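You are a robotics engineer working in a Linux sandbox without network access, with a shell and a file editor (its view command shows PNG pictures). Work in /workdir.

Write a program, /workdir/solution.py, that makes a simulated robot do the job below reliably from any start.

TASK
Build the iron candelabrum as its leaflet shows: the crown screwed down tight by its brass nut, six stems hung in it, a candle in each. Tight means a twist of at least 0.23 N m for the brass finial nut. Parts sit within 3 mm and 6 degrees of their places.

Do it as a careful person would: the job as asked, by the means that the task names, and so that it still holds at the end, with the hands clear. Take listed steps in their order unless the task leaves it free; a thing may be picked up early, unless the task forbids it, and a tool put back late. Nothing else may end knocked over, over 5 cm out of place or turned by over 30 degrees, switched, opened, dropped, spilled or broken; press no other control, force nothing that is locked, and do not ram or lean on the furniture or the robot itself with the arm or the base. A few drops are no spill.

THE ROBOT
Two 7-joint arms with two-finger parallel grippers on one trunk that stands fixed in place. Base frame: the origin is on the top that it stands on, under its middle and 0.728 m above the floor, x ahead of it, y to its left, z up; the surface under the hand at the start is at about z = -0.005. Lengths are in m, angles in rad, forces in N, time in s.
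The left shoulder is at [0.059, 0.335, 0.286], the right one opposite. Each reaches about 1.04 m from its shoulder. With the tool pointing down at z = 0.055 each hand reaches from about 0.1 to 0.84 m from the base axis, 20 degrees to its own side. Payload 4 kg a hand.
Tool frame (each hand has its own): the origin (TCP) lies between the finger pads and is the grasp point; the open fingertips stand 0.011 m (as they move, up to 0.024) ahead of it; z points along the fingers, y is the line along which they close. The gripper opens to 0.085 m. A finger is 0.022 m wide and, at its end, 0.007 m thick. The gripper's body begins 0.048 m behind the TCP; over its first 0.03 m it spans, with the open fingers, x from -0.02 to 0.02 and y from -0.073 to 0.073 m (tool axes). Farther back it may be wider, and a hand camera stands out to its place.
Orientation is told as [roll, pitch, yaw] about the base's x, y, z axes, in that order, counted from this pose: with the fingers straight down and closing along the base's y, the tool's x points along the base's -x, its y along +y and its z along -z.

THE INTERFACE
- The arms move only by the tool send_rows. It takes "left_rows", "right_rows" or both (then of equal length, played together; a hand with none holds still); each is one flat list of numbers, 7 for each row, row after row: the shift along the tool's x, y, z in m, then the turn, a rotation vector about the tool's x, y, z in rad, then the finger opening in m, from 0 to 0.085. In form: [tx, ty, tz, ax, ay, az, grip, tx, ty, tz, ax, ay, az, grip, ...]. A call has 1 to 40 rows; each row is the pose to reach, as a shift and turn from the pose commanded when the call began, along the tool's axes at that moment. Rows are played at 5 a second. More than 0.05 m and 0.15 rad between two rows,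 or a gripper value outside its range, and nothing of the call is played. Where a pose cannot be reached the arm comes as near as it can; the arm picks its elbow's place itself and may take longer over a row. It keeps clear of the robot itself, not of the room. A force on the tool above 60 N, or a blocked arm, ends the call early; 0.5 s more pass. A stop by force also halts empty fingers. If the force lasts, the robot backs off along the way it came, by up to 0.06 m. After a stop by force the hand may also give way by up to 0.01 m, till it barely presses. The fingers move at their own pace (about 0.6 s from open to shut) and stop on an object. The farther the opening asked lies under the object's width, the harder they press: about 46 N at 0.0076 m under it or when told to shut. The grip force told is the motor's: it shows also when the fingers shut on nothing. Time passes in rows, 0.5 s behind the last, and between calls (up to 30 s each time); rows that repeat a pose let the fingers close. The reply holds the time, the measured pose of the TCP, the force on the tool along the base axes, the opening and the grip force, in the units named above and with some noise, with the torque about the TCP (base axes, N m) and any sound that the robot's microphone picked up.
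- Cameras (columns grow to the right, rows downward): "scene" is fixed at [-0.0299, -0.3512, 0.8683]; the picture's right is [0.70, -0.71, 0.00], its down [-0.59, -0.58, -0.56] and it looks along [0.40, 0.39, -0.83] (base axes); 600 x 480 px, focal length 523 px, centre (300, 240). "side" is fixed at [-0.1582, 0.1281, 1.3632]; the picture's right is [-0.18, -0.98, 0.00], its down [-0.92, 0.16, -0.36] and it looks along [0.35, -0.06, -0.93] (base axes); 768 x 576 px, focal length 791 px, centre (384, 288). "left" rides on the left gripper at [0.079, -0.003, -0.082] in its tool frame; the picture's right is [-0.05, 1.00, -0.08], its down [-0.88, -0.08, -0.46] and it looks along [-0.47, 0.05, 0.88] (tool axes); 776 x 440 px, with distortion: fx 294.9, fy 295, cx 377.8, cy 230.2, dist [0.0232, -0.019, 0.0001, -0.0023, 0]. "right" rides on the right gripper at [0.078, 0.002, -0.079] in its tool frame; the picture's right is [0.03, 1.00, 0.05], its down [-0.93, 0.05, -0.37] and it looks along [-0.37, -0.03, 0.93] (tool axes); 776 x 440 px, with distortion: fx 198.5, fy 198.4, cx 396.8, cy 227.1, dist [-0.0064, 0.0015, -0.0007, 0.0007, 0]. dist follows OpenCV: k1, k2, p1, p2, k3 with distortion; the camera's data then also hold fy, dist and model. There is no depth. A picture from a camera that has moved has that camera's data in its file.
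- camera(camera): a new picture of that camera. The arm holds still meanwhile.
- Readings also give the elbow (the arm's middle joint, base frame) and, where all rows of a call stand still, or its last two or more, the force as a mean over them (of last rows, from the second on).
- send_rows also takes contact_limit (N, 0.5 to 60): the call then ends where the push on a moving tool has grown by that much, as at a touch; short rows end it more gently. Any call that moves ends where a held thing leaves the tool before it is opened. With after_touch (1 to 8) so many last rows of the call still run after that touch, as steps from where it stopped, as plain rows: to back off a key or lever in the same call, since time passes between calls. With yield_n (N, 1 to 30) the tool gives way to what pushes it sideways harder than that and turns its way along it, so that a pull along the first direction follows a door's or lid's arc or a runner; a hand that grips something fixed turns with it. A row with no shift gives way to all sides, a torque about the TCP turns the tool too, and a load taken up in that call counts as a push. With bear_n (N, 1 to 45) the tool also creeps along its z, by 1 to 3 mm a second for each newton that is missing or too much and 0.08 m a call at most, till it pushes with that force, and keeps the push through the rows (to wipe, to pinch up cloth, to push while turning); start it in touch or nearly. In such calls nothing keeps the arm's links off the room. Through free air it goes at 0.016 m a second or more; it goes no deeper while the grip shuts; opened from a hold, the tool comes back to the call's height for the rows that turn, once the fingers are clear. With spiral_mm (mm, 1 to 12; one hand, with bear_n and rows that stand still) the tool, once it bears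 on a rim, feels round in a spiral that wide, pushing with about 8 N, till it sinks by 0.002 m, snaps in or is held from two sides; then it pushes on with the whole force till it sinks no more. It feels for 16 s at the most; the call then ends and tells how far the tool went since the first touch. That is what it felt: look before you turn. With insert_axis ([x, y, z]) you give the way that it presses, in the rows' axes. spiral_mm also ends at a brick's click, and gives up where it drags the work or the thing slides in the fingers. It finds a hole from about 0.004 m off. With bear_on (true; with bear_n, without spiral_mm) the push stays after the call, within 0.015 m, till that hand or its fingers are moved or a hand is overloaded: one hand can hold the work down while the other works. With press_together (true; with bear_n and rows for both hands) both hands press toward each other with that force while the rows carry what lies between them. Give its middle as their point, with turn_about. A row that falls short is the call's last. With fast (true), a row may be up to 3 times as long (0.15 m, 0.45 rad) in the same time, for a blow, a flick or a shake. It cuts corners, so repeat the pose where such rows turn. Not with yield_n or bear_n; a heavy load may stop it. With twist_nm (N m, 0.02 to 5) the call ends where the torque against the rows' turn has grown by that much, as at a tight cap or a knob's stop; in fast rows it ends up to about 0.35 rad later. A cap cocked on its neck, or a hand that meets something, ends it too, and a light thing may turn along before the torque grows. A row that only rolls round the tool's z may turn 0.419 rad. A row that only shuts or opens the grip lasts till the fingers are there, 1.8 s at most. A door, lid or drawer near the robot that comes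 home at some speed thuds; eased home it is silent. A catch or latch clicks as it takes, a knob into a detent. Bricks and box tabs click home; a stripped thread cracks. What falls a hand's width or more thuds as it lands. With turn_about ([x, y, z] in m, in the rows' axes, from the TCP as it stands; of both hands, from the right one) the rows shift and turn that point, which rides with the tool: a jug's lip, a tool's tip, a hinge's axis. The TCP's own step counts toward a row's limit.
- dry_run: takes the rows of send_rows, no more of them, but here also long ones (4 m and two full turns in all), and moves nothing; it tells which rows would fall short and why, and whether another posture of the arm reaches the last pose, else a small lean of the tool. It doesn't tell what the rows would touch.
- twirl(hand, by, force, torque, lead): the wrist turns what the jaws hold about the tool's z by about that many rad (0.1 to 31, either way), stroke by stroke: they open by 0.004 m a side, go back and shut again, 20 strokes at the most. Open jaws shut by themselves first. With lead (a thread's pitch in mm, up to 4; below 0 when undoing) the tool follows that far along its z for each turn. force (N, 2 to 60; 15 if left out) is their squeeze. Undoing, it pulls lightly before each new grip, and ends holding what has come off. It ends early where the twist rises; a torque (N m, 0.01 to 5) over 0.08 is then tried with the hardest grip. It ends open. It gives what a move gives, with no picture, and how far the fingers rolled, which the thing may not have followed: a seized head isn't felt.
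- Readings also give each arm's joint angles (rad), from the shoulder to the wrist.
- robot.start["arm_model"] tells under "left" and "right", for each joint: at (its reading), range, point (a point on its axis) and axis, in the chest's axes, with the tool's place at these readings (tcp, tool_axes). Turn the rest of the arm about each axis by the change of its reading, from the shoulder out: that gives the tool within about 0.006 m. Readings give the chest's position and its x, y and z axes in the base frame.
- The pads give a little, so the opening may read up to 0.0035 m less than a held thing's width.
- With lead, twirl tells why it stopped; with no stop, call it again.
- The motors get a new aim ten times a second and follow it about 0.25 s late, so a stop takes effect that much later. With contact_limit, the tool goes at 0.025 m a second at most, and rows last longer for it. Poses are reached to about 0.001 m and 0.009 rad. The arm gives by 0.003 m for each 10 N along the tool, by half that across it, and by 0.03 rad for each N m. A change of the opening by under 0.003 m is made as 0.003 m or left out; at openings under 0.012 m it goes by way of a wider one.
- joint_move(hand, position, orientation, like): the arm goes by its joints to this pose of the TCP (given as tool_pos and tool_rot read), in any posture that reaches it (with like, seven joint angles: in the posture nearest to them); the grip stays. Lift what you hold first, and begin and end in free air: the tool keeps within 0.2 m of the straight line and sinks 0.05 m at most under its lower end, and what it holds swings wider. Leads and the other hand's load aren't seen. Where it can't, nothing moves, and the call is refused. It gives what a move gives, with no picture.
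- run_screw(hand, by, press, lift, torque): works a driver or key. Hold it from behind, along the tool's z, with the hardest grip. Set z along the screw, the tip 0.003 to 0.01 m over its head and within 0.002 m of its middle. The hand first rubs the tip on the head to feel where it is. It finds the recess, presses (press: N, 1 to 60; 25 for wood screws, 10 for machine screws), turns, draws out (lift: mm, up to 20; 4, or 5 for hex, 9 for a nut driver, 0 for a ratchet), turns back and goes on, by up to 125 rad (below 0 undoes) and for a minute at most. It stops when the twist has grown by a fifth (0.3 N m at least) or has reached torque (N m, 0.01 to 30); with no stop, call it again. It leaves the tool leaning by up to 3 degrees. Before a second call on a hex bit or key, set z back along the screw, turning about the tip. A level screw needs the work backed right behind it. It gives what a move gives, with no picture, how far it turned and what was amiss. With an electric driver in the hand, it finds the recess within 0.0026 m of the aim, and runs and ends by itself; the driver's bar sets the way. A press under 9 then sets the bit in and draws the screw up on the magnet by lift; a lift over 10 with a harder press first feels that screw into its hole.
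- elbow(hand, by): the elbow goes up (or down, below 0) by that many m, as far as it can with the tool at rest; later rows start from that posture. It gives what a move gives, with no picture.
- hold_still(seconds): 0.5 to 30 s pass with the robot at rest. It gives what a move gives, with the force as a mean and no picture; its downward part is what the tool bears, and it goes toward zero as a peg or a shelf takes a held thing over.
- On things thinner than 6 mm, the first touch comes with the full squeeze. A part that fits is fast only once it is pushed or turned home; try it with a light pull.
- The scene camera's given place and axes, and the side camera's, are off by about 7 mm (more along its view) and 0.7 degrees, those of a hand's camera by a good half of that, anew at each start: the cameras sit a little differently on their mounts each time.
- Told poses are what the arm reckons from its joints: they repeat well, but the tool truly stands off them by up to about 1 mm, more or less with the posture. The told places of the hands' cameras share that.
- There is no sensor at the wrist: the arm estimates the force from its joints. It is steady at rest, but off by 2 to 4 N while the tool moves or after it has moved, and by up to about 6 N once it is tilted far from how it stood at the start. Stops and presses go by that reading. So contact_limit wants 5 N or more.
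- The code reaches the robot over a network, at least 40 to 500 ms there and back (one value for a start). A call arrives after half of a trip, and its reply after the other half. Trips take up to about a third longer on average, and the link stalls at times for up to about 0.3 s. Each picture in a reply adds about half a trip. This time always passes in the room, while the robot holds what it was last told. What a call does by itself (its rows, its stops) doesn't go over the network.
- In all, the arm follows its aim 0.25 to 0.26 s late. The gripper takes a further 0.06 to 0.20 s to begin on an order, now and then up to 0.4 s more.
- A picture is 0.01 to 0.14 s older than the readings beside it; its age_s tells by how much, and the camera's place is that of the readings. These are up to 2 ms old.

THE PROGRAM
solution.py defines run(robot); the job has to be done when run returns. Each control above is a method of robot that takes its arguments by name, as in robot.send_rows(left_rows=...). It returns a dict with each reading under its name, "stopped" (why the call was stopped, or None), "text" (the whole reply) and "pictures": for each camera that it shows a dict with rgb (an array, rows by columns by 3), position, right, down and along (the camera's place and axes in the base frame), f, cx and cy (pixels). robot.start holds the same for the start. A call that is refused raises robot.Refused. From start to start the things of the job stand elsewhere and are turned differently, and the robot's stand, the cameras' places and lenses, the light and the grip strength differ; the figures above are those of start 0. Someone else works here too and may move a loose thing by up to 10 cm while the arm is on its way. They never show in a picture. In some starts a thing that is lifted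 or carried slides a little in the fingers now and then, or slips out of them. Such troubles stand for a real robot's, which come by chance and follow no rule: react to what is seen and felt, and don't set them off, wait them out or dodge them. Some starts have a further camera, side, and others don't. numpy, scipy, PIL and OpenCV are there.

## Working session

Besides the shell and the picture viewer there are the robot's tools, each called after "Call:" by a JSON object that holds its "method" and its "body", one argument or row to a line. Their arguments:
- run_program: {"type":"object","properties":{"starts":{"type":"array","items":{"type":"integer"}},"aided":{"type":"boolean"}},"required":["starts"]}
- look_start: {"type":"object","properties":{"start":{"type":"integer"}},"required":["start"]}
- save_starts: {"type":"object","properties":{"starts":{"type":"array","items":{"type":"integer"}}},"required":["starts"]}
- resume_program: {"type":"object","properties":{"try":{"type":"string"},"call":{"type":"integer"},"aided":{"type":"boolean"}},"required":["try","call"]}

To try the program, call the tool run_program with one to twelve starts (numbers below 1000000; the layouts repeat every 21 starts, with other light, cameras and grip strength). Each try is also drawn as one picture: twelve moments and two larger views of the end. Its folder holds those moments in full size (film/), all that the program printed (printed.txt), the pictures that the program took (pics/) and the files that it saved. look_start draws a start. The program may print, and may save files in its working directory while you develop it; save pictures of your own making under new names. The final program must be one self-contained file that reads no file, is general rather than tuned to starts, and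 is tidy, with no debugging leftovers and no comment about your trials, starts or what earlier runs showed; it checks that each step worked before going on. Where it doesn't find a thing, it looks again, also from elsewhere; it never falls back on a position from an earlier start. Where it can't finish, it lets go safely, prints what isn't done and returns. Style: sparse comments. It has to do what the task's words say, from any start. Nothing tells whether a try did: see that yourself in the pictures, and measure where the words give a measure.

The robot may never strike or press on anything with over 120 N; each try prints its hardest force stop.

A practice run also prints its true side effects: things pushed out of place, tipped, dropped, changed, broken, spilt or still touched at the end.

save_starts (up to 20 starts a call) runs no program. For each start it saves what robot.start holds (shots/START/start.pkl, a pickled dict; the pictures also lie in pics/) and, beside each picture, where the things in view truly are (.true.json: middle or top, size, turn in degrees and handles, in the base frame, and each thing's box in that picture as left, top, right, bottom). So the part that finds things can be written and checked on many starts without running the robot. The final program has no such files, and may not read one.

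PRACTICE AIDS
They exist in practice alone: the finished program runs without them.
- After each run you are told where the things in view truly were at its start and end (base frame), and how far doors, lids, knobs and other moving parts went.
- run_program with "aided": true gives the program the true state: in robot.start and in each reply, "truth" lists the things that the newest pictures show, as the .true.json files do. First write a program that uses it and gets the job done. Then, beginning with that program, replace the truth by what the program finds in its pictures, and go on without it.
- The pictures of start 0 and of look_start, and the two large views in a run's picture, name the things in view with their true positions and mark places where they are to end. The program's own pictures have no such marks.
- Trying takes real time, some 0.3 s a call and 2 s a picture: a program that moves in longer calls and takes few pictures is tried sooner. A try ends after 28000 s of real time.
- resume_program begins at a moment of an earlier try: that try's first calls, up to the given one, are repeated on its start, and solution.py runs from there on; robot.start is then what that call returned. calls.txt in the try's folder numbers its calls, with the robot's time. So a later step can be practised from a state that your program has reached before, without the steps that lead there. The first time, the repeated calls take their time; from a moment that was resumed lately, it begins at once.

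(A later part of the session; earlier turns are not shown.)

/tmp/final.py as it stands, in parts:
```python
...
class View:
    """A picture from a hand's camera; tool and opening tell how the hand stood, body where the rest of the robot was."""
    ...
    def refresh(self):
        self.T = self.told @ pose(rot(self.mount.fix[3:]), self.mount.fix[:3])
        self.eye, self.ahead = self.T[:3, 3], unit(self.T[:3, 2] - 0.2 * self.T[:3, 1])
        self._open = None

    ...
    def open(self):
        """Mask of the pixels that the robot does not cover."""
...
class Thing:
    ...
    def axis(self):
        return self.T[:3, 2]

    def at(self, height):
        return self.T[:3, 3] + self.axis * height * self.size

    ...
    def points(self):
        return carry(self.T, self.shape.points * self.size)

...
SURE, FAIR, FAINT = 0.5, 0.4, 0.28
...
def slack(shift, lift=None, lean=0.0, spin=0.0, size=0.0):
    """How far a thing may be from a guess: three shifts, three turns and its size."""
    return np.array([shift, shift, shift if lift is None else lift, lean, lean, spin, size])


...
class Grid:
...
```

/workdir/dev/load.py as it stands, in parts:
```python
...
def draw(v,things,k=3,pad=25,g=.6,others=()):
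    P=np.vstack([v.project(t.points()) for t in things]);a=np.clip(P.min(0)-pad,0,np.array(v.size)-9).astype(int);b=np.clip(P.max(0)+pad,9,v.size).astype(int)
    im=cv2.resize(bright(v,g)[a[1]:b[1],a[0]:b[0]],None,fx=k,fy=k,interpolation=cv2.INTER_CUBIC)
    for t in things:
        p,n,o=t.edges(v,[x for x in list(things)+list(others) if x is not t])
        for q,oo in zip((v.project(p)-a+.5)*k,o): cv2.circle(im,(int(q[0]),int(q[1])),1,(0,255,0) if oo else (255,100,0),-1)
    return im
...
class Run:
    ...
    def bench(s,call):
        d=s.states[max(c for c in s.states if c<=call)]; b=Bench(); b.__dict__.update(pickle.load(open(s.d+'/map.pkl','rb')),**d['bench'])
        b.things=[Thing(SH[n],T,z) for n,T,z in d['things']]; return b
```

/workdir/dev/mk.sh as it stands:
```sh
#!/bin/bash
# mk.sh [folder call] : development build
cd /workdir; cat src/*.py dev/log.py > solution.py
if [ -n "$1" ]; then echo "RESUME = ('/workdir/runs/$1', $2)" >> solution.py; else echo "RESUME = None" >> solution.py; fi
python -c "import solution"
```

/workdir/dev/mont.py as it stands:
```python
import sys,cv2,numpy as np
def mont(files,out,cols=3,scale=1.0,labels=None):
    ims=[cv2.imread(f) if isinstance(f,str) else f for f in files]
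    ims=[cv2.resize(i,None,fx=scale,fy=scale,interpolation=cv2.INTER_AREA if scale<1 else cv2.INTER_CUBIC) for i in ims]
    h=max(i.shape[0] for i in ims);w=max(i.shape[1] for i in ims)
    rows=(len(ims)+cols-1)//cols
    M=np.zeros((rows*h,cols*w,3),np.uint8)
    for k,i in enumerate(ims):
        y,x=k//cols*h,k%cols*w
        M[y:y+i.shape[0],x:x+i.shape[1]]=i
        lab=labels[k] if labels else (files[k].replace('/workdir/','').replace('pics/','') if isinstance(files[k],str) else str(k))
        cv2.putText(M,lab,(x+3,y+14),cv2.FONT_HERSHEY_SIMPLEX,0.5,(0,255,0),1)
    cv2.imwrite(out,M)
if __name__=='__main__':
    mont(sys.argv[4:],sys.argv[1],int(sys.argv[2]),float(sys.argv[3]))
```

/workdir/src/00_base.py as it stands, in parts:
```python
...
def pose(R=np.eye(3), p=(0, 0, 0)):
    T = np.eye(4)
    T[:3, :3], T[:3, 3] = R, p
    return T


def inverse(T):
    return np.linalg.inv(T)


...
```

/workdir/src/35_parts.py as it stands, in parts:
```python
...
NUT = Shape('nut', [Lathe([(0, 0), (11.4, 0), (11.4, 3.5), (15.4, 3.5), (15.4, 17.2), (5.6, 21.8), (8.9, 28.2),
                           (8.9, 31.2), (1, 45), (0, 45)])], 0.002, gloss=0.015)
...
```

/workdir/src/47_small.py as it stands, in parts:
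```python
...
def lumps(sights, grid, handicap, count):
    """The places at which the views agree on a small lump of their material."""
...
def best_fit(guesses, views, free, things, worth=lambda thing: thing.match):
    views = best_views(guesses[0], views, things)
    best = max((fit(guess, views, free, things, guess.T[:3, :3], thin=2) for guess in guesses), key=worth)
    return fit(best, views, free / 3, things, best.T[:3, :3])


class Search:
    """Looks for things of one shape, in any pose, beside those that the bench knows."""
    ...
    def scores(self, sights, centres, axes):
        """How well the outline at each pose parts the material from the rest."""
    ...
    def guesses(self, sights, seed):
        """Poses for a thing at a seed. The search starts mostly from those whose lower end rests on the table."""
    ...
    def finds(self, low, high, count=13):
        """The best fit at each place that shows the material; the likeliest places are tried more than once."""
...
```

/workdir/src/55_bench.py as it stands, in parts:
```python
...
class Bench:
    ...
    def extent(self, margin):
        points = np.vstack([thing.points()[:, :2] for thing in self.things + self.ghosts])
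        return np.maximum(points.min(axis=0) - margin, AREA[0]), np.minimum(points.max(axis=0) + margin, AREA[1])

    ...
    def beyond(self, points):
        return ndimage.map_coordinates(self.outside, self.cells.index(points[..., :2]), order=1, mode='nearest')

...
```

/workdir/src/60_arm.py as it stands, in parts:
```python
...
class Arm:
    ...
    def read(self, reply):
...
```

View /workdir/v/n31039.png

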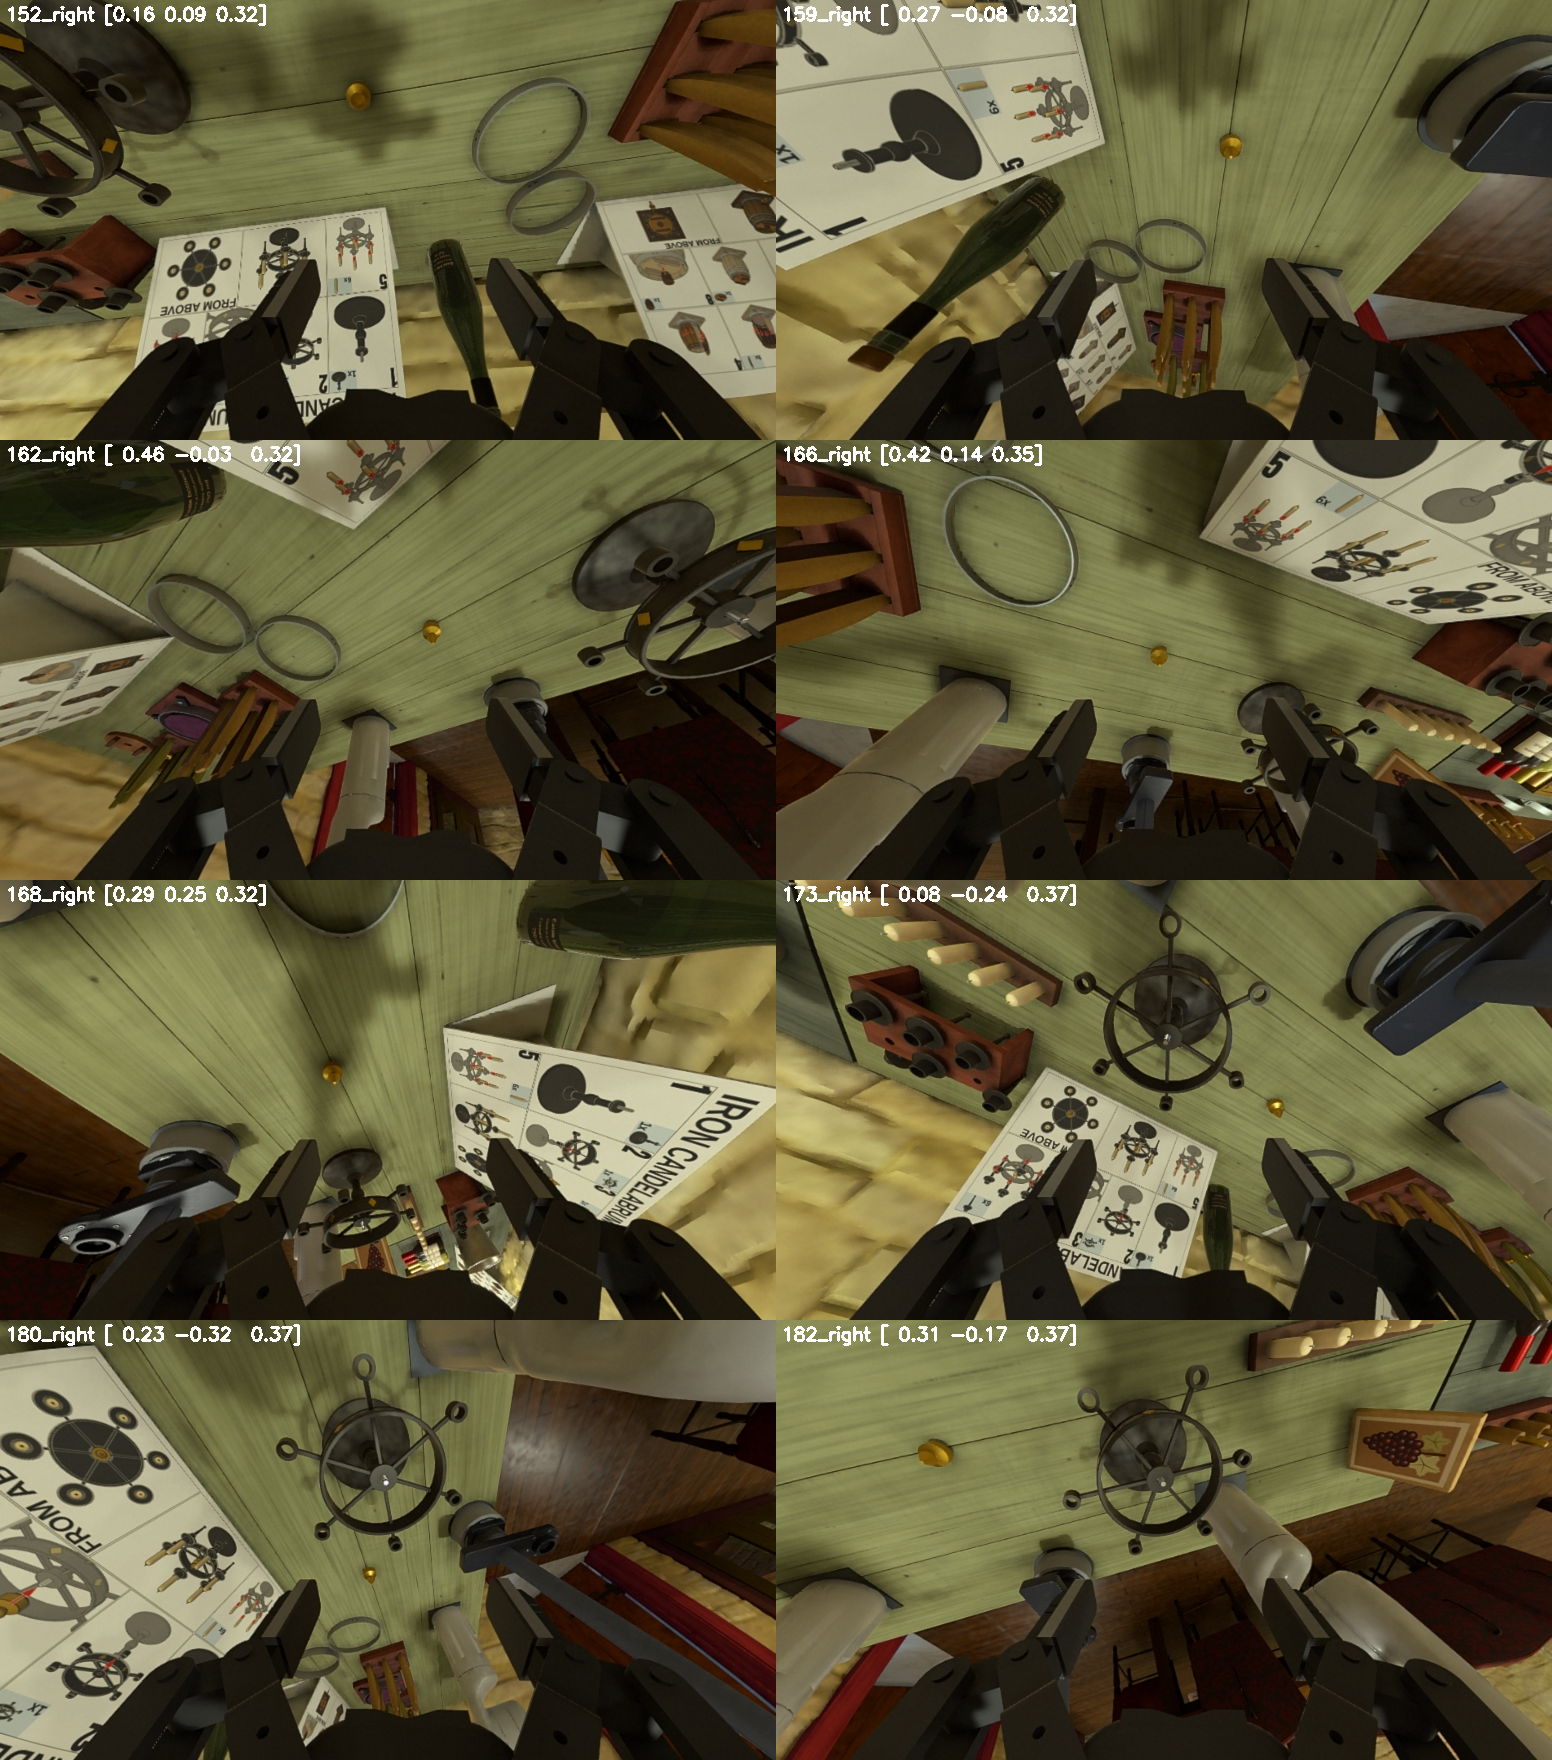

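```bash
cd /workdir && dev/mk.sh && echo ok
```

```text
ok
```

Call:
{"method": "run_program", "body": {
  "starts": [31039],
  "aided": true
}}

```text
start 31039: the program ran to its end; ended at 1383 s after 529 calls; force stops 0; side effects: none; picture: runs/048_start31039/film.png
truly, at the start (base frame, m): candelabrum foot middle [0.194, -0.205, 0.065], turned 105.0 degrees; iron crown ring middle [0.222, 0.076, 0.01], turned -109.0 degrees; iron candle stem middle [0.407, -0.431, 0.063], turned -89.0 degrees; thin dinner candle middle [0.287, -0.395, 0.045], turned -89.0 degrees; iron candle stem middle [0.409, -0.496, 0.063], turned -89.0 degrees; thin dinner candle middle [0.288, -0.44, 0.045], turned -89.0 degrees; iron candle stem middle [0.41, -0.561, 0.063], turned -89.0 degrees; thin dinner candle middle [0.289, -0.486, 0.045], turned -89.0 degrees; iron candle stem middle [0.484, -0.39, 0.063], turned -155.0 degrees; thin dinner candle middle [0.29, -0.531, 0.045], turned -89.0 degrees; iron candle stem middle [0.474, -0.495, 0.063], turned -89.0 degrees; thin dinner candle middle [0.291, -0.576, 0.045], turned -89.0 degrees; iron candle stem middle [0.569, -0.594, 0.014], turned 37.0 degrees; thin dinner candle middle [0.291, -0.621, 0.045], turned -89.0 degrees; brass finial nut middle [0.389, -0.246, 0.012], turned 175.0 degrees; candelabrum leaflet middle [0.535, -0.143, 0.132], turned -88.0 degrees
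truly, at the end (base frame, m): candelabrum foot middle [0.194, -0.205, 0.065], turned 105.0 degrees; iron crown ring middle [0.195, -0.204, 0.123], turned -90.0 degrees; iron candle stem middle [0.285, -0.257, 0.104], turned -90.0 degrees; thin dinner candle middle [0.285, -0.257, 0.178], turned -60.0 degrees; iron candle stem middle [0.105, -0.152, 0.104], turned -31.0 degrees; thin dinner candle middle [0.195, -0.308, 0.178], turned -121.0 degrees; iron candle stem middle [0.105, -0.255, 0.104], turned -120.0 degrees; thin dinner candle middle [0.105, -0.152, 0.178], turned -151.0 degrees; iron candle stem middle [0.286, -0.153, 0.104], turned -105.0 degrees; thin dinner candle middle [0.286, -0.153, 0.178], turned -15.0 degrees; iron candle stem middle [0.196, -0.1, 0.104], turned 4.0 degrees; thin dinner candle middle [0.196, -0.099, 0.178], turned 15.0 degrees; iron candle stem middle [0.195, -0.309, 0.104], turned 159.0 degrees; thin dinner candle middle [0.105, -0.255, 0.178], turned -16.0 degrees; brass finial nut middle [0.194, -0.205, 0.142], turned -115.0 degrees; framed grape picture middle [0.131, -0.628, 0.074], turned -165.0 degrees
```

```bash
cd /workdir && cp final_v3.py solution.py; d=$(ls -d runs/*_start31039 | tail -1); echo $d; grep -v "^ *#[0-9]* joint\|ROUTE" $d/printed.txt | grep -n "FOUND\|slipped\|NOT SEEN\|LOSE\|lose\|missing\|GRASP\|END" | cut -c1-210 | head -60
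```

```text
runs/048_start31039
3: FOUND 
7:     strip [289.2 -507.3 -1.3] t0.0 m0.64 missing ['nut', 'stem', 'candle'] hints []
8: FOUND missing ['nut', 'stem', 'candle'] hints []
9: FOUND 
22:     candle [286.9 -395.6 2.7] t0.1 m0.68 missing [] hints []
24: GRASP crown [221.9 76.3 -2.6] t0.0 right cost 1.5 lean 0 w3/21 way [0.0 0.0 110.0]
45: GRASP nut [409.4 -248.8 11.3] t89.2 right cost 1.5 lean 15 w29/45 way [0.0 0.0 110.0]
61: GRASP nut [309.1 51.1 11.7] t90.1 right cost 1.8 lean 30 w29/47 way [0.0 0.0 110.0]
84: GRASP nut [194.1 -205.1 128.4] t0.0 left cost 2.3 lean 0 w29/47 way [0.0 0.0 9.4]
140: GRASP stem [484.0 -391.3 11.2] t1.4 right cost 2.2 lean 1 w24/35 way [-11.0 4.7 3.0]
162: GRASP stem [407.0 -431.2 11.0] t0.2 right cost 1.3 lean 15 w24/42 way [0.1 -0.3 76.6]
184: GRASP stem [408.3 -496.5 11.1] t0.1 right cost 1.6 lean 30 w24/42 way [0.1 -0.2 76.6]
206: GRASP stem [473.6 -495.3 11.2] t0.1 right cost 1.6 lean 0 w24/42 way [0.1 -0.0 76.6]
228: GRASP stem [409.4 -561.7 11.1] t0.2 right cost 2.2 lean 45 w24/42 way [0.3 -0.1 76.6]
248: GRASP stem [533.8 -559.2 0.8] t76.1 right cost 2.1 lean 1 w24/42 way [0.0 0.0 110.0]
269: GRASP candle [286.9 -395.6 2.7] t0.1 left cost 1.7 lean 15 w18/36 way [-0.0 0.0 23.9]
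293: GRASP candle [288.1 -441.3 2.9] t0.3 left cost 1.0 lean 30 w18/36 way [-0.1 0.1 23.9]
319: GRASP candle [288.8 -486.0 2.8] t0.2 left cost 1.0 lean 29 w18/36 way [-0.0 -0.1 23.9]
394: GRASP candle [289.8 -531.1 3.0] t0.3 right cost 1.6 lean 0 w18/36 way [-0.0 -0.1 23.9]
418: GRASP candle [290.8 -576.3 3.0] t0.2 right cost 1.1 lean 0 w18/36 way [-0.1 -0.1 23.9]
441: GRASP candle [291.6 -621.8 2.9] t0.3 right cost 1.2 lean 29 w18/36 way [-0.1 -0.1 23.9]
481: FOUND missing [] hints []
484:END t1383 cpu84 calls 529 pics 119
```

```bash
cd /workdir; cmp solution.py final_v3.py && echo restored; cat dev/load.py; sed -n 1,200p dev/log.py | cut -c1-220; sed -n 1,60p src/20_view.py; ls runs/048_start31039 | head -30; cat runs/047_start31039/pics/152_right.json
```

```text
restored
import sys,json,glob,os,pickle,time
import numpy as np,cv2
np.set_printoptions(precision=4,suppress=True,linewidth=200)
sys.path.insert(0,'/workdir/dev')
from mont import mont
for _f in sorted(glob.glob('/workdir/src/*.py')): exec(compile(open(_f).read(),_f,'exec'))
def pics(d): return [f for f in sorted(glob.glob(d+'/pics/*.png'),key=lambda f:int(f.split('/')[-1].split('_')[0])) if '/000_' not in f]
def bright(v,g=.7): return (255*(v.rgb[:,:,::-1]/255.)**g).astype(np.uint8).copy()
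def survey(s,cal=True):
    d=[x for x in sorted(glob.glob(f'/workdir/runs/*_start{s}')) if os.path.exists(x+'/raw.pkl')][-1]
    raw=pickle.load(open(d+'/raw.pkl','rb'));M={'left':Mount(),'right':Mount()};V=[];T=[]
    for f,(h,p,args,tr) in zip(pics(d),raw):
        V.append(View(dict(p,rgb=cv2.imread(f)[:,:,::-1]),M[h],*args));V[-1].name=h
        for t in tr or []:
            if not any(t['name']==o['name'] and norm(np.subtract(t['centre'],o['centre']))<.005 for o in T): T.append(t)
    if not cal: return V,T
    if not os.path.exists(d+'/cal.pkl'):
        calibrate(V);pickle.dump(({h:m.fix for h,m in M.items()},0,0),open(d+'/cal.pkl','wb'))
    fx,S,P=pickle.load(open(d+'/cal.pkl','rb'))
    for h in M: M[h].fix=fx[h]
    for v in V: v.refresh()
    if not os.path.exists(d+'/pts.pkl'): pickle.dump(surfaces([Depth(a,b) for a,b in stereo_pairs(V)]),open(d+'/pts.pkl','wb'))
    C=pickle.load(open(d+'/pts.pkl','rb'))
    return V,T,table_height(C),C
ALL=[10,4,7,17,12,22,15,6,19,14]
def scene(s):
    V,T,tz,C=survey(s);d=[x for x in sorted(glob.glob(f'/workdir/runs/*_start{s}')) if os.path.exists(x+'/raw.pkl')][-1]
    if not os.path.exists(d+'/big.pkl'):
        F=find_big(FOOT,V,*AREA,tz,np.arange(.88,1.13,.03));B=[F]+[find_big(k,V,*AREA,tz,[F.size]) for k in(CROWN,RACK,STRIP)]
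        pickle.dump([(b.T,b.size,b.match) for b in B],open(d+'/big.pkl','wb'))
    return V,T,tz,C,[Thing(k,*x) for k,x in zip((FOOT,CROWN,RACK,STRIP),pickle.load(open(d+'/big.pkl','rb')))]
def draw(v,things,k=3,pad=25,g=.6,others=()):
    P=np.vstack([v.project(t.points()) for t in things]);a=np.clip(P.min(0)-pad,0,np.array(v.size)-9).astype(int);b=np.clip(P.max(0)+pad,9,v.size).astype(int)
    im=cv2.resize(bright(v,g)[a[1]:b[1],a[0]:b[0]],None,fx=k,fy=k,interpolation=cv2.INTER_CUBIC)
    for t in things:
        p,n,o=t.edges(v,[x for x in list(things)+list(others) if x is not t])
        for q,oo in zip((v.project(p)-a+.5)*k,o): cv2.circle(im,(int(q[0]),int(q[1])),1,(0,255,0) if oo else (255,100,0),-1)
    return im
SH={k.name:k for k in COUNTS}
class Run:
    def __init__(s,name):
        s.d='/workdir/runs/'+name; s.states,s.raw=pickle.load(open(s.d+'/states.pkl','rb'))[:2]; s.files=pics(s.d)
        s.M={h:Mount() for h in('left','right')}
        if s.states:
            for h,a in zip(s.M,s.states[min(s.states)]['arms']): s.M[h].__dict__.update(a[0])
        s.files=s.files[len(s.files)-len(s.raw):]; s.calls=[r[0] for r in s.raw]
    def view(s,call):
        k=s.calls.index(call); v=View.__new__(View); v.__dict__.update(s.raw[k][1]); v.name=v.mount; v.mount=s.M[v.mount]
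        v.rgb=np.ascontiguousarray(cv2.imread(s.files[k])[:,:,::-1]); v.refresh(); v.truth=s.raw[k][2] if len(s.raw[k])>2 else None; v.call=call; return v
    def views(s,a,b): return [s.view(c) for c in s.calls if a<=c<=b]
    def bench(s,call):
        d=s.states[max(c for c in s.states if c<=call)]; b=Bench(); b.__dict__.update(pickle.load(open(s.d+'/map.pkl','rb')),**d['bench'])
        b.things=[Thing(SH[n],T,z) for n,T,z in d['things']]; return b


# ======================================================== development logging
import time as _t, pickle as _p, sys as _s, traceback as _tb
cv2.setNumThreads(1)
_N, _E = [0, 0], []
_SH = {k.name: k for k in COUNTS}
Shape.__reduce__ = lambda s: (str, (s.name,))
def _mm(v): return '[' + ' '.join('%.1f' % (1000 * x) for x in v) + ']'
class _Robot:
    def __init__(s, r): s.r, s.start, s.Refused, s.t = r, r.start, r.Refused, r.start['t']
    def __getattr__(s, n):
        def call(**k):
            _N[0] += 1; cpu = _t.process_time() - s.__dict__.get('cpu', 0); prev = s.__dict__.get('x')
            try: x = getattr(s.r, n)(**k)
            except s.Refused as e:
                _N[0] -= 1; print('  REFUSED', n, e, {a: np.round(b, 3).tolist() if a != 'hand' else b for a, b in k.items() if 'rows' not in a}); raise
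            s.cpu, s.x = _t.process_time(), None if n == 'camera' else x
            if n == 'joint_move' and prev:
                key = k['hand'] + '_joint angles'; e = x['t'] - prev['t'] - min(cpu, 30) - abs(np.subtract(x[key], prev[key])).max() / .35; _E.append(e)
                if e > np.median(_E) + .7: print(' SLOW jump by %.1f' % (e - np.median(_E)))
            if n == 'camera': _N[1] += 1; s.truth = x.get('truth'); return x
            s.t = x.get('t', s.t)
            h = k.get('hand') or ('left' if 'left_rows' in k else 'right')
            extra = [l[:150].replace('the force on the tool changed by as much as was asked', 'TOUCH').split('; the commanded')[0] for l in x['text'].split('\n') if l and not l.startswith(('t:', 'stops so far', 'left_', 
            print('    #%d' % _N[0], n[:5], h[0], 't%.0f' % s.t, _mm(x[h + '_tool_pos']), 'F', np.round(x[h + '_ft_force'], 0), 'w%.1f' % (1000 * x[h + '_gripper_width']),
                  *['%s=%s' % (a, b) for a, b in k.items() if a in ('contact_limit', 'bear_n', 'spiral_mm')], *['!' + e for e in extra])
            return x
        return call
def _wrap(cls, name, before=None, after=None):
    f = getattr(cls, name)
    def g(s, *a, **k):
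        b = before(s, *a, **k) if before else None
        r = f(s, *a, **k)
        if after: after(s, r, b, *a, **k)
        return r
    setattr(cls, name, g)
_fit0, _last = fit, []
def fit(*a, **k):
    r = _fit0(*a, **k); _last.append(r); del _last[:-12]; return r
def _th(t): return '%s %s t%.1f' % (t.shape.name, _mm(t.at(0)), np.degrees(np.arccos(np.clip(t.axis[2], -1, 1))))
def _true(s, t):
    L = [x for x in (getattr(s.robot, '__dict__', {}).get('truth') or []) if t.shape.name in x['name'].split()[-2:] and not (t.shape is CANDLE and 'stem' in x['name'])]
    if not L: return ''
    c = t.at(t.shape.points[:, 2].max() / 2); x = min(L, key=lambda x: norm(x['centre'] - c)); return ' TRUE %s t%s' % (_mm(x['centre'] - c), x['tilt'])
_wrap(Surveyor, 'confirm', lambda s, t, *a, **k: t.at(0), lambda s, r, b, t, v, *a, **k: print('   see', _th(t), 'moved', _mm(_last[-1].at(0) - b), 'm%.2f' % _last[-1].match, 'n%d' % len(v), 'yaw%.1f' % np.degrees(np.arc
_wrap(Fitter, 'see_load', lambda s, a: a.load, lambda s, r, b, a: print('   held', _th(a.held), 'slid', _mm(a.load.at(0) - b.at(0)), 'm', *['%.2f' % f.match for f in _last[-3:]], _true(s, a.held)))
_wrap(Fitter, 'inspect', lambda s, a: a.load, lambda s, r, b, a: print(' INSPECTED', _th(a.held), 'slid', _mm(a.load.at(0) - b.at(0)), 'm', *['%.2f' % f.match for f in _last[-3:]], _true(s, a.held)))
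_wrap(Builder, 'recover', lambda s, t: isinstance(t, Askew) and print('  askew', _th(s.visit.arm.held), 'm', *['%.2f' % f.match for f in _last[-4:]], _true(s, s.visit.arm.held)))
def _v(v): return '%s cost %.1f lean %d w%.0f/%.0f way %s' % (v.arm.name, v.cost, np.degrees(lean(v.tool)), 1e3 * v.grip.width, 1e3 * v.opening, _mm(v.loaded[0]))
_wrap(Fitter, 'grasp', lambda s, v, *a, **k: print(' GRASP', _th(v.site.thing), _v(v)))
_wrap(Fitter, 'insert', lambda s, a, *_: print(' INSERT', _th(s.visit.site.thing), _v(s.visit)), lambda s, r, b, a, *_: print('   inserted, off', _mm(a.held.at(0) - r.at(0))))
_wrap(Fitter, 'lay', lambda s, a, *_: print(' LAY', _th(s.visit.site.thing), _v(s.visit)))
_wrap(Surveyor, 'find', lambda s, *a: list(s.bench.things), lambda s, r, b, *a: print(' FOUND', *['\n     %s m%.2f' % (_th(t), t.match) for t in s.bench.things if t not in b], 'missing', [k.name for k in s.missing()], 'h
_wrap(Fitter, 'steady', None, lambda s, r, b, *a: print(' STEADY', bool(r)))
_route0 = plan_route
def plan_route(arm, goal, obstacles, hazard, rng):
    t0 = _t.process_time(); r = _route0(arm, goal, obstacles, hazard, rng); T, P, _ = arm.chain.forward(along_route(r, .025))
    b = np.concatenate([placed(T, arm.hand()), arm_balls(P)], 1); h, g = hazard(b), obstacles.room(b); L = abs(np.diff(r, axis=0)).max(1).sum()
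    if h.max() > max(h[0], h[-1]) + 1 or g.min() < min(g[0], g[-1], .012) - .003 or L > 6 or _t.process_time() - t0 > 3 or h.max() > 4:
        print(' ROUTE %s legs %d len %.1f hazard %.1f/%.1f/%.1f gap %.0f/%.0f/%.0f cpu %.1f' % (arm.name, len(r) - 1, L, h[0], h.max(), h[-1], 1e3 * g[0], 1e3 * g.min(), 1e3 * g[-1], _t.process_time() - t0))
    return r
_wrap(Arm, 'jump', None, lambda s, r, b, q: abs(q - s.q).max() > .6 and print(' POSTURE off by', np.round(s.q - q, 2)))
_views = []
def _keep(s, v, b, arm, *_):
    c = copy.copy(v); c.rgb = c._open = None; c.mount = arm.name; _views.append((_N[0], c.__dict__, s.robot.truth, arm.load and (arm.load.shape.name, arm.held.T)))
_wrap(Explorer, 'snap', None, _keep)
def _state(s):
    b = s.bench
    if not hasattr(s, '_saved'):
        s._saved = 1; _p.dump(dict(surface=b.surface.astype(np.float32), clutter=b.clutter, unseen=b.unseen), open('map.pkl', 'wb'))
    own = {k: v for k, v in s.__dict__.items() if isinstance(v, (bool, int, float, np.ndarray)) and k != '_saved'}
    _states[_N[0]] = dict(things=[(t.shape.name, t.T, t.size) for t in b.things], bench=dict(outside=b.outside, table=b.table, wall=b.wall, size=b.size), own=own,
        arms=[(a.mount.__dict__, s.rest[a], a.lens, a.grip, a.load and (a.load.shape.name, a.load.T, a.load.size), a.empty_width, a.q, a.T) for a in s.arms])
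    _p.dump((_states, _views), open('states.pkl', 'wb'))
    print('STEP at call', _N[0], 't%.0f cpu%.0f' % (s.robot.t, _t.process_time()), [len(b.mounted(k)) for k in SEATS])
_states = {}
_wrap(Builder, 'step', _state)
def _restore(s, folder, call):
    d = _p.load(open(folder + '/states.pkl', 'rb'))[0][call]
    s.bench.__dict__.update(_p.load(open(folder + '/map.pkl', 'rb')), **d['bench']); s.__dict__.update({k: v for k, v in d['own'].items() if k != 'trunk'})
    s.bench.things = [Thing(_SH[n], T, z) for n, T, z in d['things']]
    if 'outside' not in d['bench']:
        now, s.bench.things = s.bench.things, [Thing(_SH[n], T, z) for n, T, z in next(iter(_p.load(open(folder + '/states.pkl', 'rb'))[0].values()))['things']]; s.bench.fence([a.chain.shoulder for a in s.arms]); s.bench
    for a, (m, rest, a.lens, a.grip, load, a.empty_width, *_) in zip(s.arms, d['arms']):
        a.mount.__dict__.update(m); s.rest[a] = rest; a.load = load and Thing(_SH[load[0]], *load[1:])
    _N[0] = call
    return d
_run = run
def run(robot):
    r = _Robot(robot)
    if RESUME:
        r.start = dict(r.start, pictures={h: robot.camera(camera=h)['pictures'][h] for h in ('left', 'right')})
        def build(s): _restore(s, *RESUME); _N[0] += 2; s.work()
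        Builder.build = build
    try: _run(r)
    except Exception: print('CRASH', _tb.format_exc())
    _p.dump((_states, _views), open('states.pkl', 'wb'))
    print('END t%.0f cpu%.0f calls %d pics %d' % (r.t, _t.process_time(), *_N))
    print('\n' * 0 + ' ' * 4000)
# ---------------------------------------------------------------- pictures

class Mount:
    """How a camera truly sits, as a correction of its told pose, and the tone in which it shows iron."""

    def __init__(self):
        self.fix, self.iron = np.zeros(6), np.array([3.7, 0.17, 0.27])


class View:
    """A picture from a hand's camera; tool and opening tell how the hand stood, body where the rest of the robot was."""

    def __init__(self, picture, mount, tool=None, opening=WIDE, body=MAST_BALLS):
        self.rgb = np.ascontiguousarray(picture['rgb'], np.uint8)
        self.size = self.rgb.shape[1::-1]
        u, _, vt = np.linalg.svd(np.array([picture[k] for k in ('right', 'down', 'along')], float).T)
        self.told = pose(u @ vt, picture['position'])
        self.f = np.array([picture['f'], picture.get('fy', picture['f'])], float)
        self.centre = np.array([picture['cx'], picture['cy']], float) - 0.5
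        self.dist = np.array(picture.get('dist', np.zeros(5)), float)
        self.mount, self.tool, self.opening, self.body = mount, tool, opening, body
        self.refresh()

    def refresh(self):
        self.T = self.told @ pose(rot(self.mount.fix[3:]), self.mount.fix[:3])
        self.eye, self.ahead = self.T[:3, 3], unit(self.T[:3, 2] - 0.2 * self.T[:3, 1])
        self._open = None

    def project(self, points):
        """Pixels of the points, far outside the picture for those that the lens cannot see."""
        local = (np.asarray(points) - self.eye) @ self.T[:3, :3]
        depth = np.maximum(local[..., 2], 1e-4)
        x, y = local[..., 0] / depth, local[..., 1] / depth
        k1, k2, p1, p2, k3 = self.dist
        widest = 1.08 * norm((np.abs(self.centre - np.divide(self.size, 2)) + np.divide(self.size, 2)) / self.f) ** 2
        r2 = x * x + y * y
        near = r2 < widest
        r2 = np.minimum(r2, widest)
        gain = 1 + r2 * (k1 + r2 * (k2 + r2 * k3)) + 2 * (p1 * y + p2 * x) * near
        return np.clip(np.stack([x * gain + p2 * r2, y * gain + p1 * r2], -1) * self.f + self.centre, -9000, 9000)

    def local_rays(self, pixels):
        K = np.array([[self.f[0], 0, self.centre[0]], [0, self.f[1], self.centre[1]], [0, 0, 1]])
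        flat = cv2.undistortPointsIter(np.asarray(pixels, float).reshape(-1, 1, 2), K, self.dist, None, None,
                                       (cv2.TERM_CRITERIA_COUNT, 25, 0)).reshape(-1, 2)
        return unit(np.c_[flat, np.ones(len(flat))])

    def rays(self, pixels):
        return self.local_rays(pixels) @ self.T[:3, :3].T

    @property
    def open(self):
        """Mask of the pixels that the robot does not cover."""
        if self._open is None:
            mask = np.ones(self.size[::-1], np.uint8)
            own = [] if self.tool is None else [carry(self.tool, b) for b in finger_blocks(self.opening) + [PALM]]
            for points in own + [ball[:3] + 1.2 * ball[3] * BALL_SKIN for ball in self.body]:
                points = points[(points - self.eye) @ self.T[:3, 2] > 0.005]
                if len(points) > 2:
                    cv2.fillConvexPoly(mask, cv2.convexHull(self.project(points).astype(np.int32)), 0)
calls.txt
film
film.png
map.pkl
pics
printed.txt
solution.py
states.pkl
{"position": [0.1609, 0.094, 0.3186], "right": [0.1183, 0.9924, 0.0349], "down": [0.7231, -0.1101, 0.682], "along": [0.6806, -0.0555, -0.7306], "f": 232.0, "cx": 390.1, "cy": 219.0, "fy": 231.7, "dist": [0.0408, -0.0104, -0.0008, -0.0012, 0], "model": "radial", "age_s": 0.038}
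```

```bash
cd /workdir && cat src/55_bench.py; python - <<'E'
import json,glob,numpy as np
for f in sorted(glob.glob('runs/047_start31039/pics/*.json')):
    n=int(f.split('/')[-1][:3])
    if 92<=n<=422:
        j=json.load(open(f)); p=np.array(j['position']); a=np.array(j['along'])*np.cos(.2)-np.array(j['down'])*np.sin(.2)
        t=p+a*(0.035-p[2])/a[2]; print(f.split('/')[-1][:5],'%.2f,%.2f'%tuple(t[:2]),end='; ')
E
```

```text
# ---------------------------------------------------------------- what is known of the workplace

AREA = (-0.15, -0.9), (0.85, 0.8)
TALLEST = 0.35


class Bench:
    """Ghosts are things that may or may not be there: the arms keep clear of them too."""

    def __init__(self, columns=()):
        self.trunk = np.vstack([MAST_BALLS, *columns])
        self.table, self.wall, self.size = 0.0, None, 1.0
        self.things, self.ghosts = [], []
        self.depths = []
        self.surface = self.clutter = np.zeros((0, 3))
        self.cells = Grid(*AREA, 0.02)
        self.unseen = np.full(self.cells.points.shape[:2], TALLEST)
        self.outside = np.ones_like(self.unseen)

    def all(self, shape):
        return [thing for thing in self.things if thing.shape is shape]

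    def the(self, shape):
        return next(iter(self.all(shape)), None)

    def seats(self, shape):
        """Where things of this shape belong, as far as what carries them is in place: pairs of seat and carrier."""
        if shape is FOOT:
            return [(foot, None) for foot in self.all(FOOT)]
        below, spots = SEATS.get(shape, (FOOT, ()))
        return [(Thing(shape, carrier.T @ pose(p=spot * self.size), self.size), carrier)
                for carrier in self.mounted(below) for spot in spots]

    def mounted(self, shape):
        seats = self.seats(shape)
        return [thing for thing in self.all(shape) if any(thing.is_at(seat, 0.016 if shape is NUT else 0.006) for seat, _ in seats)]

    def free_seats(self, shape):
        mounted = self.mounted(shape)
        return [(seat, carrier) for seat, carrier in self.seats(shape) if not any(thing.is_at(seat, 0.02) for thing in mounted)]

    def assembly(self):
        return [thing for shape in (FOOT, *SEATS) for thing in self.mounted(shape)]

    def holes(self, shape):
        """Where things of this shape stand in the kit as it is laid out."""
        holder, spots = HOLES.get(shape, (None, ()))
        return [(Thing(shape, carrier.T @ pose(p=spot * self.size), self.size), carrier) for carrier in self.all(holder) for spot in spots]

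    def empty_places(self, shape):
        return [place for place, _ in self.holes(shape) + self.seats(shape) if not any(thing.is_at(place, 0.022) for thing in self.things)]

    def extent(self, margin):
        points = np.vstack([thing.points()[:, :2] for thing in self.things + self.ghosts])
        return np.maximum(points.min(axis=0) - margin, AREA[0]), np.minimum(points.max(axis=0) + margin, AREA[1])

    def correct(self, thing, found):
        """Moves a thing to where it was found; the candelabrum moves as a whole."""
        change = found.T @ inverse(thing.T)
        whole = thing.shape in (FOOT, CROWN) and thing in self.assembly()
        for part in self.assembly() if whole else [thing]:
            part.T = change @ part.T

    def add(self, thing):
        self.things.append(thing)
        self.outside = np.minimum(self.outside, spatial.cKDTree(thing.points()[::9, :2]).query(self.cells.points)[0])
        if len(self.all(thing.shape)) == COUNTS[thing.shape]:
            self.ghosts = [ghost for ghost in self.ghosts if ghost.shape is not thing.shape]

    def lose(self, thing):
        """Gives up a thing that is not where it was, with all that it carried."""
        for other in [other for other in self.things if self.socket(other) is thing]:
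            self.lose(other)
        self.things.remove(thing)
        self.ghosts.append(thing)

    def loose(self, shape):
        mounted = self.mounted(shape)
        return [thing for thing in self.all(shape) if thing not in mounted]

    def solid(self, without=()):
        return np.vstack([thing.points() for thing in self.things + self.ghosts if thing not in without] + [self.clutter])

    def socket(self, thing):
        """What the thing is stuck in or on, if anything."""
        places = self.holes(thing.shape) + self.seats(thing.shape)
        return next((carrier for place, carrier in places if thing.is_at(place, 0.022)), None)

    def chart(self, depths):
        """Notes the surfaces, and up to which height each cell of the top may hide something."""
        self.depths += depths
        self.surface = surfaces(self.depths)
        self.wall = wall_plane(self.surface) or self.wall
        space = Grid((*AREA[0], 0.03), (*AREA[1], TALLEST), 0.02).points
        agree, deny, _ = poll(self.depths, space.reshape(-1, 3))
        clear = ((deny >= 2) & (deny > agree)).reshape(space.shape[:3])
        self.unseen = ndimage.median_filter(np.where(clear, space[..., 2], TALLEST).min(axis=2), 3)
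        self.sift()

    def sift(self):
        """Keeps as clutter the surfaces that the table, the wall and the known things do not explain."""
        points = self.surface[self.surface[:, 2] > self.table + 0.018]
        if self.wall:
            points = points[points @ self.wall[0] < self.wall[1] - 0.025]
        away = np.ones(len(points))
        if self.things:
            away = spatial.cKDTree(np.vstack([t.points() for t in self.things])).query(points, distance_upper_bound=0.1)[0]
        points, away = points[away > 0.014], away[away > 0.014]
        cells = tuple(((points - points.min(axis=0, initial=0)) / 0.01).astype(int).T)
        filled = np.zeros([c.max(initial=0) + 1 for c in cells], bool)
        filled[cells] = True
        labels = ndimage.label(filled, np.ones((3, 3, 3)))[0][cells]
        points = points[np.bincount(labels, away > 0.04)[labels] >= 12]
        self.clutter = np.vstack([points, self.backs(points[points[:, 2] > self.table + 0.15])])

    def backs(self, tall):
        """Fills the unseen space next to tall things, whose backs and tops the cameras miss."""
        cells = self.cells.points
        kit = np.vstack([thing.points() for thing in self.things] + [np.zeros((0, 3))])
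        to_tall, to_kit = (spatial.cKDTree(points[:, :2]).query(cells)[0] for points in (tall, kit))
        hidden = (to_tall < 0.055) & (to_kit > 0.04) & (self.unseen > 0.22)
        return np.vstack([np.insert(cells[hidden & (self.unseen > z)], 2, z, axis=1) for z in np.arange(0.06, TALLEST, 0.02)])

    def fence(self, bases):
        """Notes how far each cell lies outside the zone that the kit and the arms' bases span."""
        sides = spatial.ConvexHull(np.vstack([thing.points() for thing in self.things] + bases)[:, :2]).equations
        self.outside = np.max(self.cells.points @ sides[:, :2].T + sides[:, 2], axis=-1)

    def beyond(self, points):
        return ndimage.map_coordinates(self.outside, self.cells.index(points[..., :2]), order=1, mode='nearest')

    def hazard(self, balls):
        """How deep each set of balls dips into space where something may stand: glass, the unseen, or a thing that was moved."""
        centres, radii = balls[..., :3], balls[..., 3]
        unseen = ndimage.map_coordinates(self.unseen, self.cells.index(centres[..., :2]), order=1, mode='nearest')
        tallest = TALLEST + (np.clip(6 * (centres @ self.wall[0] + radii + 0.1 - self.wall[1]), 0, 1) if self.wall else 0)
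        heights = np.maximum(unseen - 0.03, tallest * np.clip((self.beyond(centres) + radii - 0.05) / 0.06, -0.1, 1))
        for ghost in self.ghosts:
            near = norm(centres[..., :2] - ghost.at(0)[:2]) - radii < (0.24 if ghost.shape in (FOOT, CROWN) else 0.14)
            heights = np.maximum(heights, np.where(near, ghost.points()[:, 2].max() + 0.02, -1))
        return 100 * np.sum(np.clip(heights - centres[..., 2] + radii, 0, 0.1) * (radii + 0.002), -1)


092_r 0.21,-0.14; 094_r 0.20,-0.14; 100_r 0.21,-0.15; 104_r 0.36,-0.24; 106_r 0.35,-0.24; 115_r 0.35,-0.06; 118_r 0.35,-0.05; 125_r 0.35,-0.05; 127_r 0.35,-0.05; 131_r 0.35,-0.06; 139_r 0.38,-0.08; 141_r 0.39,-0.09; 152_r 0.34,0.08; 159_r 0.33,0.09; 162_r 0.33,0.08; 166_r 0.33,0.08; 168_r 0.33,0.08; 173_r 0.25,-0.19; 180_r 0.18,-0.15; 182_r 0.14,-0.22; 184_r 0.21,-0.26; 189_r 0.44,-0.49; 193_r 0.42,-0.50; 197_r 0.43,-0.50; 202_r 0.45,-0.50; 204_r 0.45,-0.50; 206_r 0.45,-0.49; 212_r 0.25,0.05; 214_r 0.25,0.06; 217_r 0.24,0.06; 222_r 0.24,0.06; 227_r 0.22,-0.20; 229_r 0.20,-0.18; 232_r 0.18,-0.18; 237_r 0.19,-0.23; 239_r 0.20,-0.23; 242_r 0.44,-0.51; 244_r 0.45,-0.50; 247_r 0.44,-0.47; 249_r 0.44,-0.47; 253_r 0.42,-0.51; 256_r 0.28,-0.51; 259_r 0.28,-0.52; 261_r 0.29,-0.52; 264_r 0.31,-0.51; 266_r 0.29,-0.49; 274_l 0.44,0.21; 282_r 0.48,-0.22; 289_l 0.37,0.35; 297_r 0.41,-0.37; 304_l 0.10,0.23; 312_r 0.14,-0.24; 319_l 0.26,0.16; 327_r 0.29,-0.19; 333_l 0.38,0.10; 341_r 0.37,-0.13; 346_l 0.47,0.26; 351_r 0.44,-0.25; 357_l 0.57,0.39; 362_r 0.53,-0.38; 366_l 0.41,0.56; 371_r 0.39,-0.53; 375_r 0.19,-0.21; 377_r 0.20,-0.21; 380_r 0.20,-0.21; 385_r 0.20,-0.20; 387_r 0.19,-0.20; 389_r 0.57,-0.59; 394_r 0.57,-0.59; 397_r 0.57,-0.59; 399_r 0.57,-0.59; 401_r 0.57,-0.59; 403_r 0.48,-0.39; 405_r 0.48,-0.39; 407_r 0.48,-0.39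; 412_r 0.48,-0.39; 414_r 0.48,-0.39; 419_r 0.30,0.01; 421_r 0.31,0.01; 
```

```bash
cd /workdir && grep -n "FAINT, \|FAIR =\|SURE =" src/*.py | head -3; cat > dev/t_lost.py <<'E'
exec(open('/workdir/dev/load.py').read())
R=Run('048_start31039'); print(sorted(R.states)[:5])
c=sorted(R.states)[1]; b=R.bench(c); b.ghosts=[]
b.things=[t for t in b.things if t.shape is not NUT]
lens=R.states[c]['arms'][1][2]
d='/workdir/runs/047_start31039/pics/'
def V(n):
    j=json.load(open(d+f'{n}_right.json')); j['rgb']=cv2.imread(d+f'{n}_right.png')[:,:,::-1]
    v=View(j,R.M['right']); v.tool=v.told@inverse(lens); v.refresh(); return v
A=[V(n) for n in (152,159,162,166,168)]; B=[V(n) for n in (212,214,217,222)]
if __name__=='__main__':
  for name,views in (('A',A),('A+B',A+B)):
    for seed in range(3):
        S=Search(NUT,views,b,np.random.default_rng(seed))
        out=[t for t in S.finds(*b.extent(.3)) if t.match>.15]
        print(name,seed,*['%s t%.0f m%.2f need%.2f |'%(np.round(t.at(0),3),np.degrees(np.arccos(t.axis[2])),t.match,FAIR+np.clip(b.beyond(t.points()).min()-.08,0,.1)) for t in out])
E
python dev/t_lost.py
```

```text
[58, 80, 96, 119, 181]
A 0 [0.261 0.052 0.007] t80 m0.21 need0.40 | [0.26  0.052 0.004] t57 m0.25 need0.40 | [0.261 0.052 0.007] t80 m0.22 need0.40 | [ 0.212 -0.161  0.11 ] t64 m0.28 need0.40 |
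A 1 [0.258 0.051 0.002] t51 m0.25 need0.40 | [0.261 0.051 0.008] t82 m0.21 need0.40 | [0.259 0.064 0.005] t48 m0.23 need0.40 | [ 0.206 -0.157  0.111] t67 m0.23 need0.40 |
A 2 [0.231 0.05  0.014] t82 m0.16 need0.40 | [ 0.217 -0.168  0.11 ] t59 m0.23 need0.40 | [0.26  0.063 0.006] t52 m0.21 need0.40 | [0.262 0.052 0.008] t82 m0.22 need0.40 | [ 0.216 -0.174  0.109] t70 m0.29 need0.40 |
A+B 0 [0.257 0.071 0.006] t65 m0.22 need0.40 | [0.237 0.069 0.023] t128 m0.22 need0.40 | [0.261 0.054 0.005] t61 m0.22 need0.40 |
A+B 1 [0.26  0.053 0.005] t59 m0.24 need0.40 | [0.26  0.051 0.006] t63 m0.25 need0.40 | [0.257 0.049 0.004] t58 m0.24 need0.40 | [ 0.2   -0.155  0.118] t78 m0.15 need0.40 |
A+B 2 [0.25  0.074 0.005] t62 m0.19 need0.40 | [ 0.214 -0.17   0.112] t68 m0.18 need0.40 | [0.235 0.064 0.026] t133 m0.19 need0.40 | [ 0.217 -0.168  0.114] t68 m0.21 need0.40 | [0.235 0.065 0.026] t132 m0.23 need0.40 |
```

```bash
cd /workdir && cat > /tmp/t2.py <<'E'
__name__='x'
exec(open('/workdir/dev/t_lost.py').read())
S=Search(NUT,A,b,np.random.default_rng(0))
grid = Grid((*b.extent(.3)[0][:2], b.table + 0.006), (*b.extent(.3)[1][:2], b.table + 0.19), 0.006)
sunk = grid.points[..., 2] < b.table + S.profile.max(axis=0).min() - 0.005
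seeds=lumps(S.sights,grid,sunk+np.maximum(b.beyond(grid.points[:,:,:1])-.12,0),4); print(seeds,b.table)
seed=seeds[0]
g=Thing(NUT,pose(p=np.r_[seed[:2],b.table]),b.size)
t=best_fit([g],A,slack(.003,.004,.09),b.things); print(t.at(0),t.axis,t.match,S.scores(S.sights,t.at(S.bulk)[None],t.axis[None]))
for x in S.guesses(S.sights,seed): print(x.at(0),x.axis,S.scores(S.sights,x.at(S.bulk)[None],x.axis[None]))
ims=[cv2.resize(draw(v,[t],k=5,pad=14,g=.9),(260,260)) for v in A+B[:1]]
cv2.imwrite('/workdir/v/n31039b.png',np.hstack(ims))
E
python /tmp/t2.py; grep -n "FAINT" src/*.py | head -2
```

```text
[58, 80, 96, 119, 181]
[array([0.246 , 0.054 , 0.0094]), array([ 0.228 , -0.204 ,  0.1714]), array([ 0.228 , -0.138 ,  0.1234]), array([ 0.312 , -0.426 ,  0.1894])] -0.0025526691126378682
[ 0.2459  0.0587 -0.0028] [-0.0048  0.002   1.    ] 0.5302079630505122 [0.2722]
[0.2365 0.048  0.0224] [ 0.5377  0.6172 -0.5744] [0.5944]
[0.2293 0.0562 0.0175] [ 0.8848  0.1779 -0.4307] [0.5941]
[0.229  0.0574 0.0114] [0.9929 0.0491 0.1082] [0.5594]
[0.2303 0.0496 0.0118] [0.8654 0.5007 0.0207] [0.5577]
[0.261  0.0513 0.0116] [-0.8875  0.4567  0.0609] [0.5522]
[0.2535 0.0432 0.0091] [-0.356   0.8336  0.4223] [0.5365]
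src/40_fit.py:3:SURE, FAIR, FAINT = 0.5, 0.4, 0.28
src/47_small.py:169:        if 0.8 * FAINT < thing.match < SURE:
```

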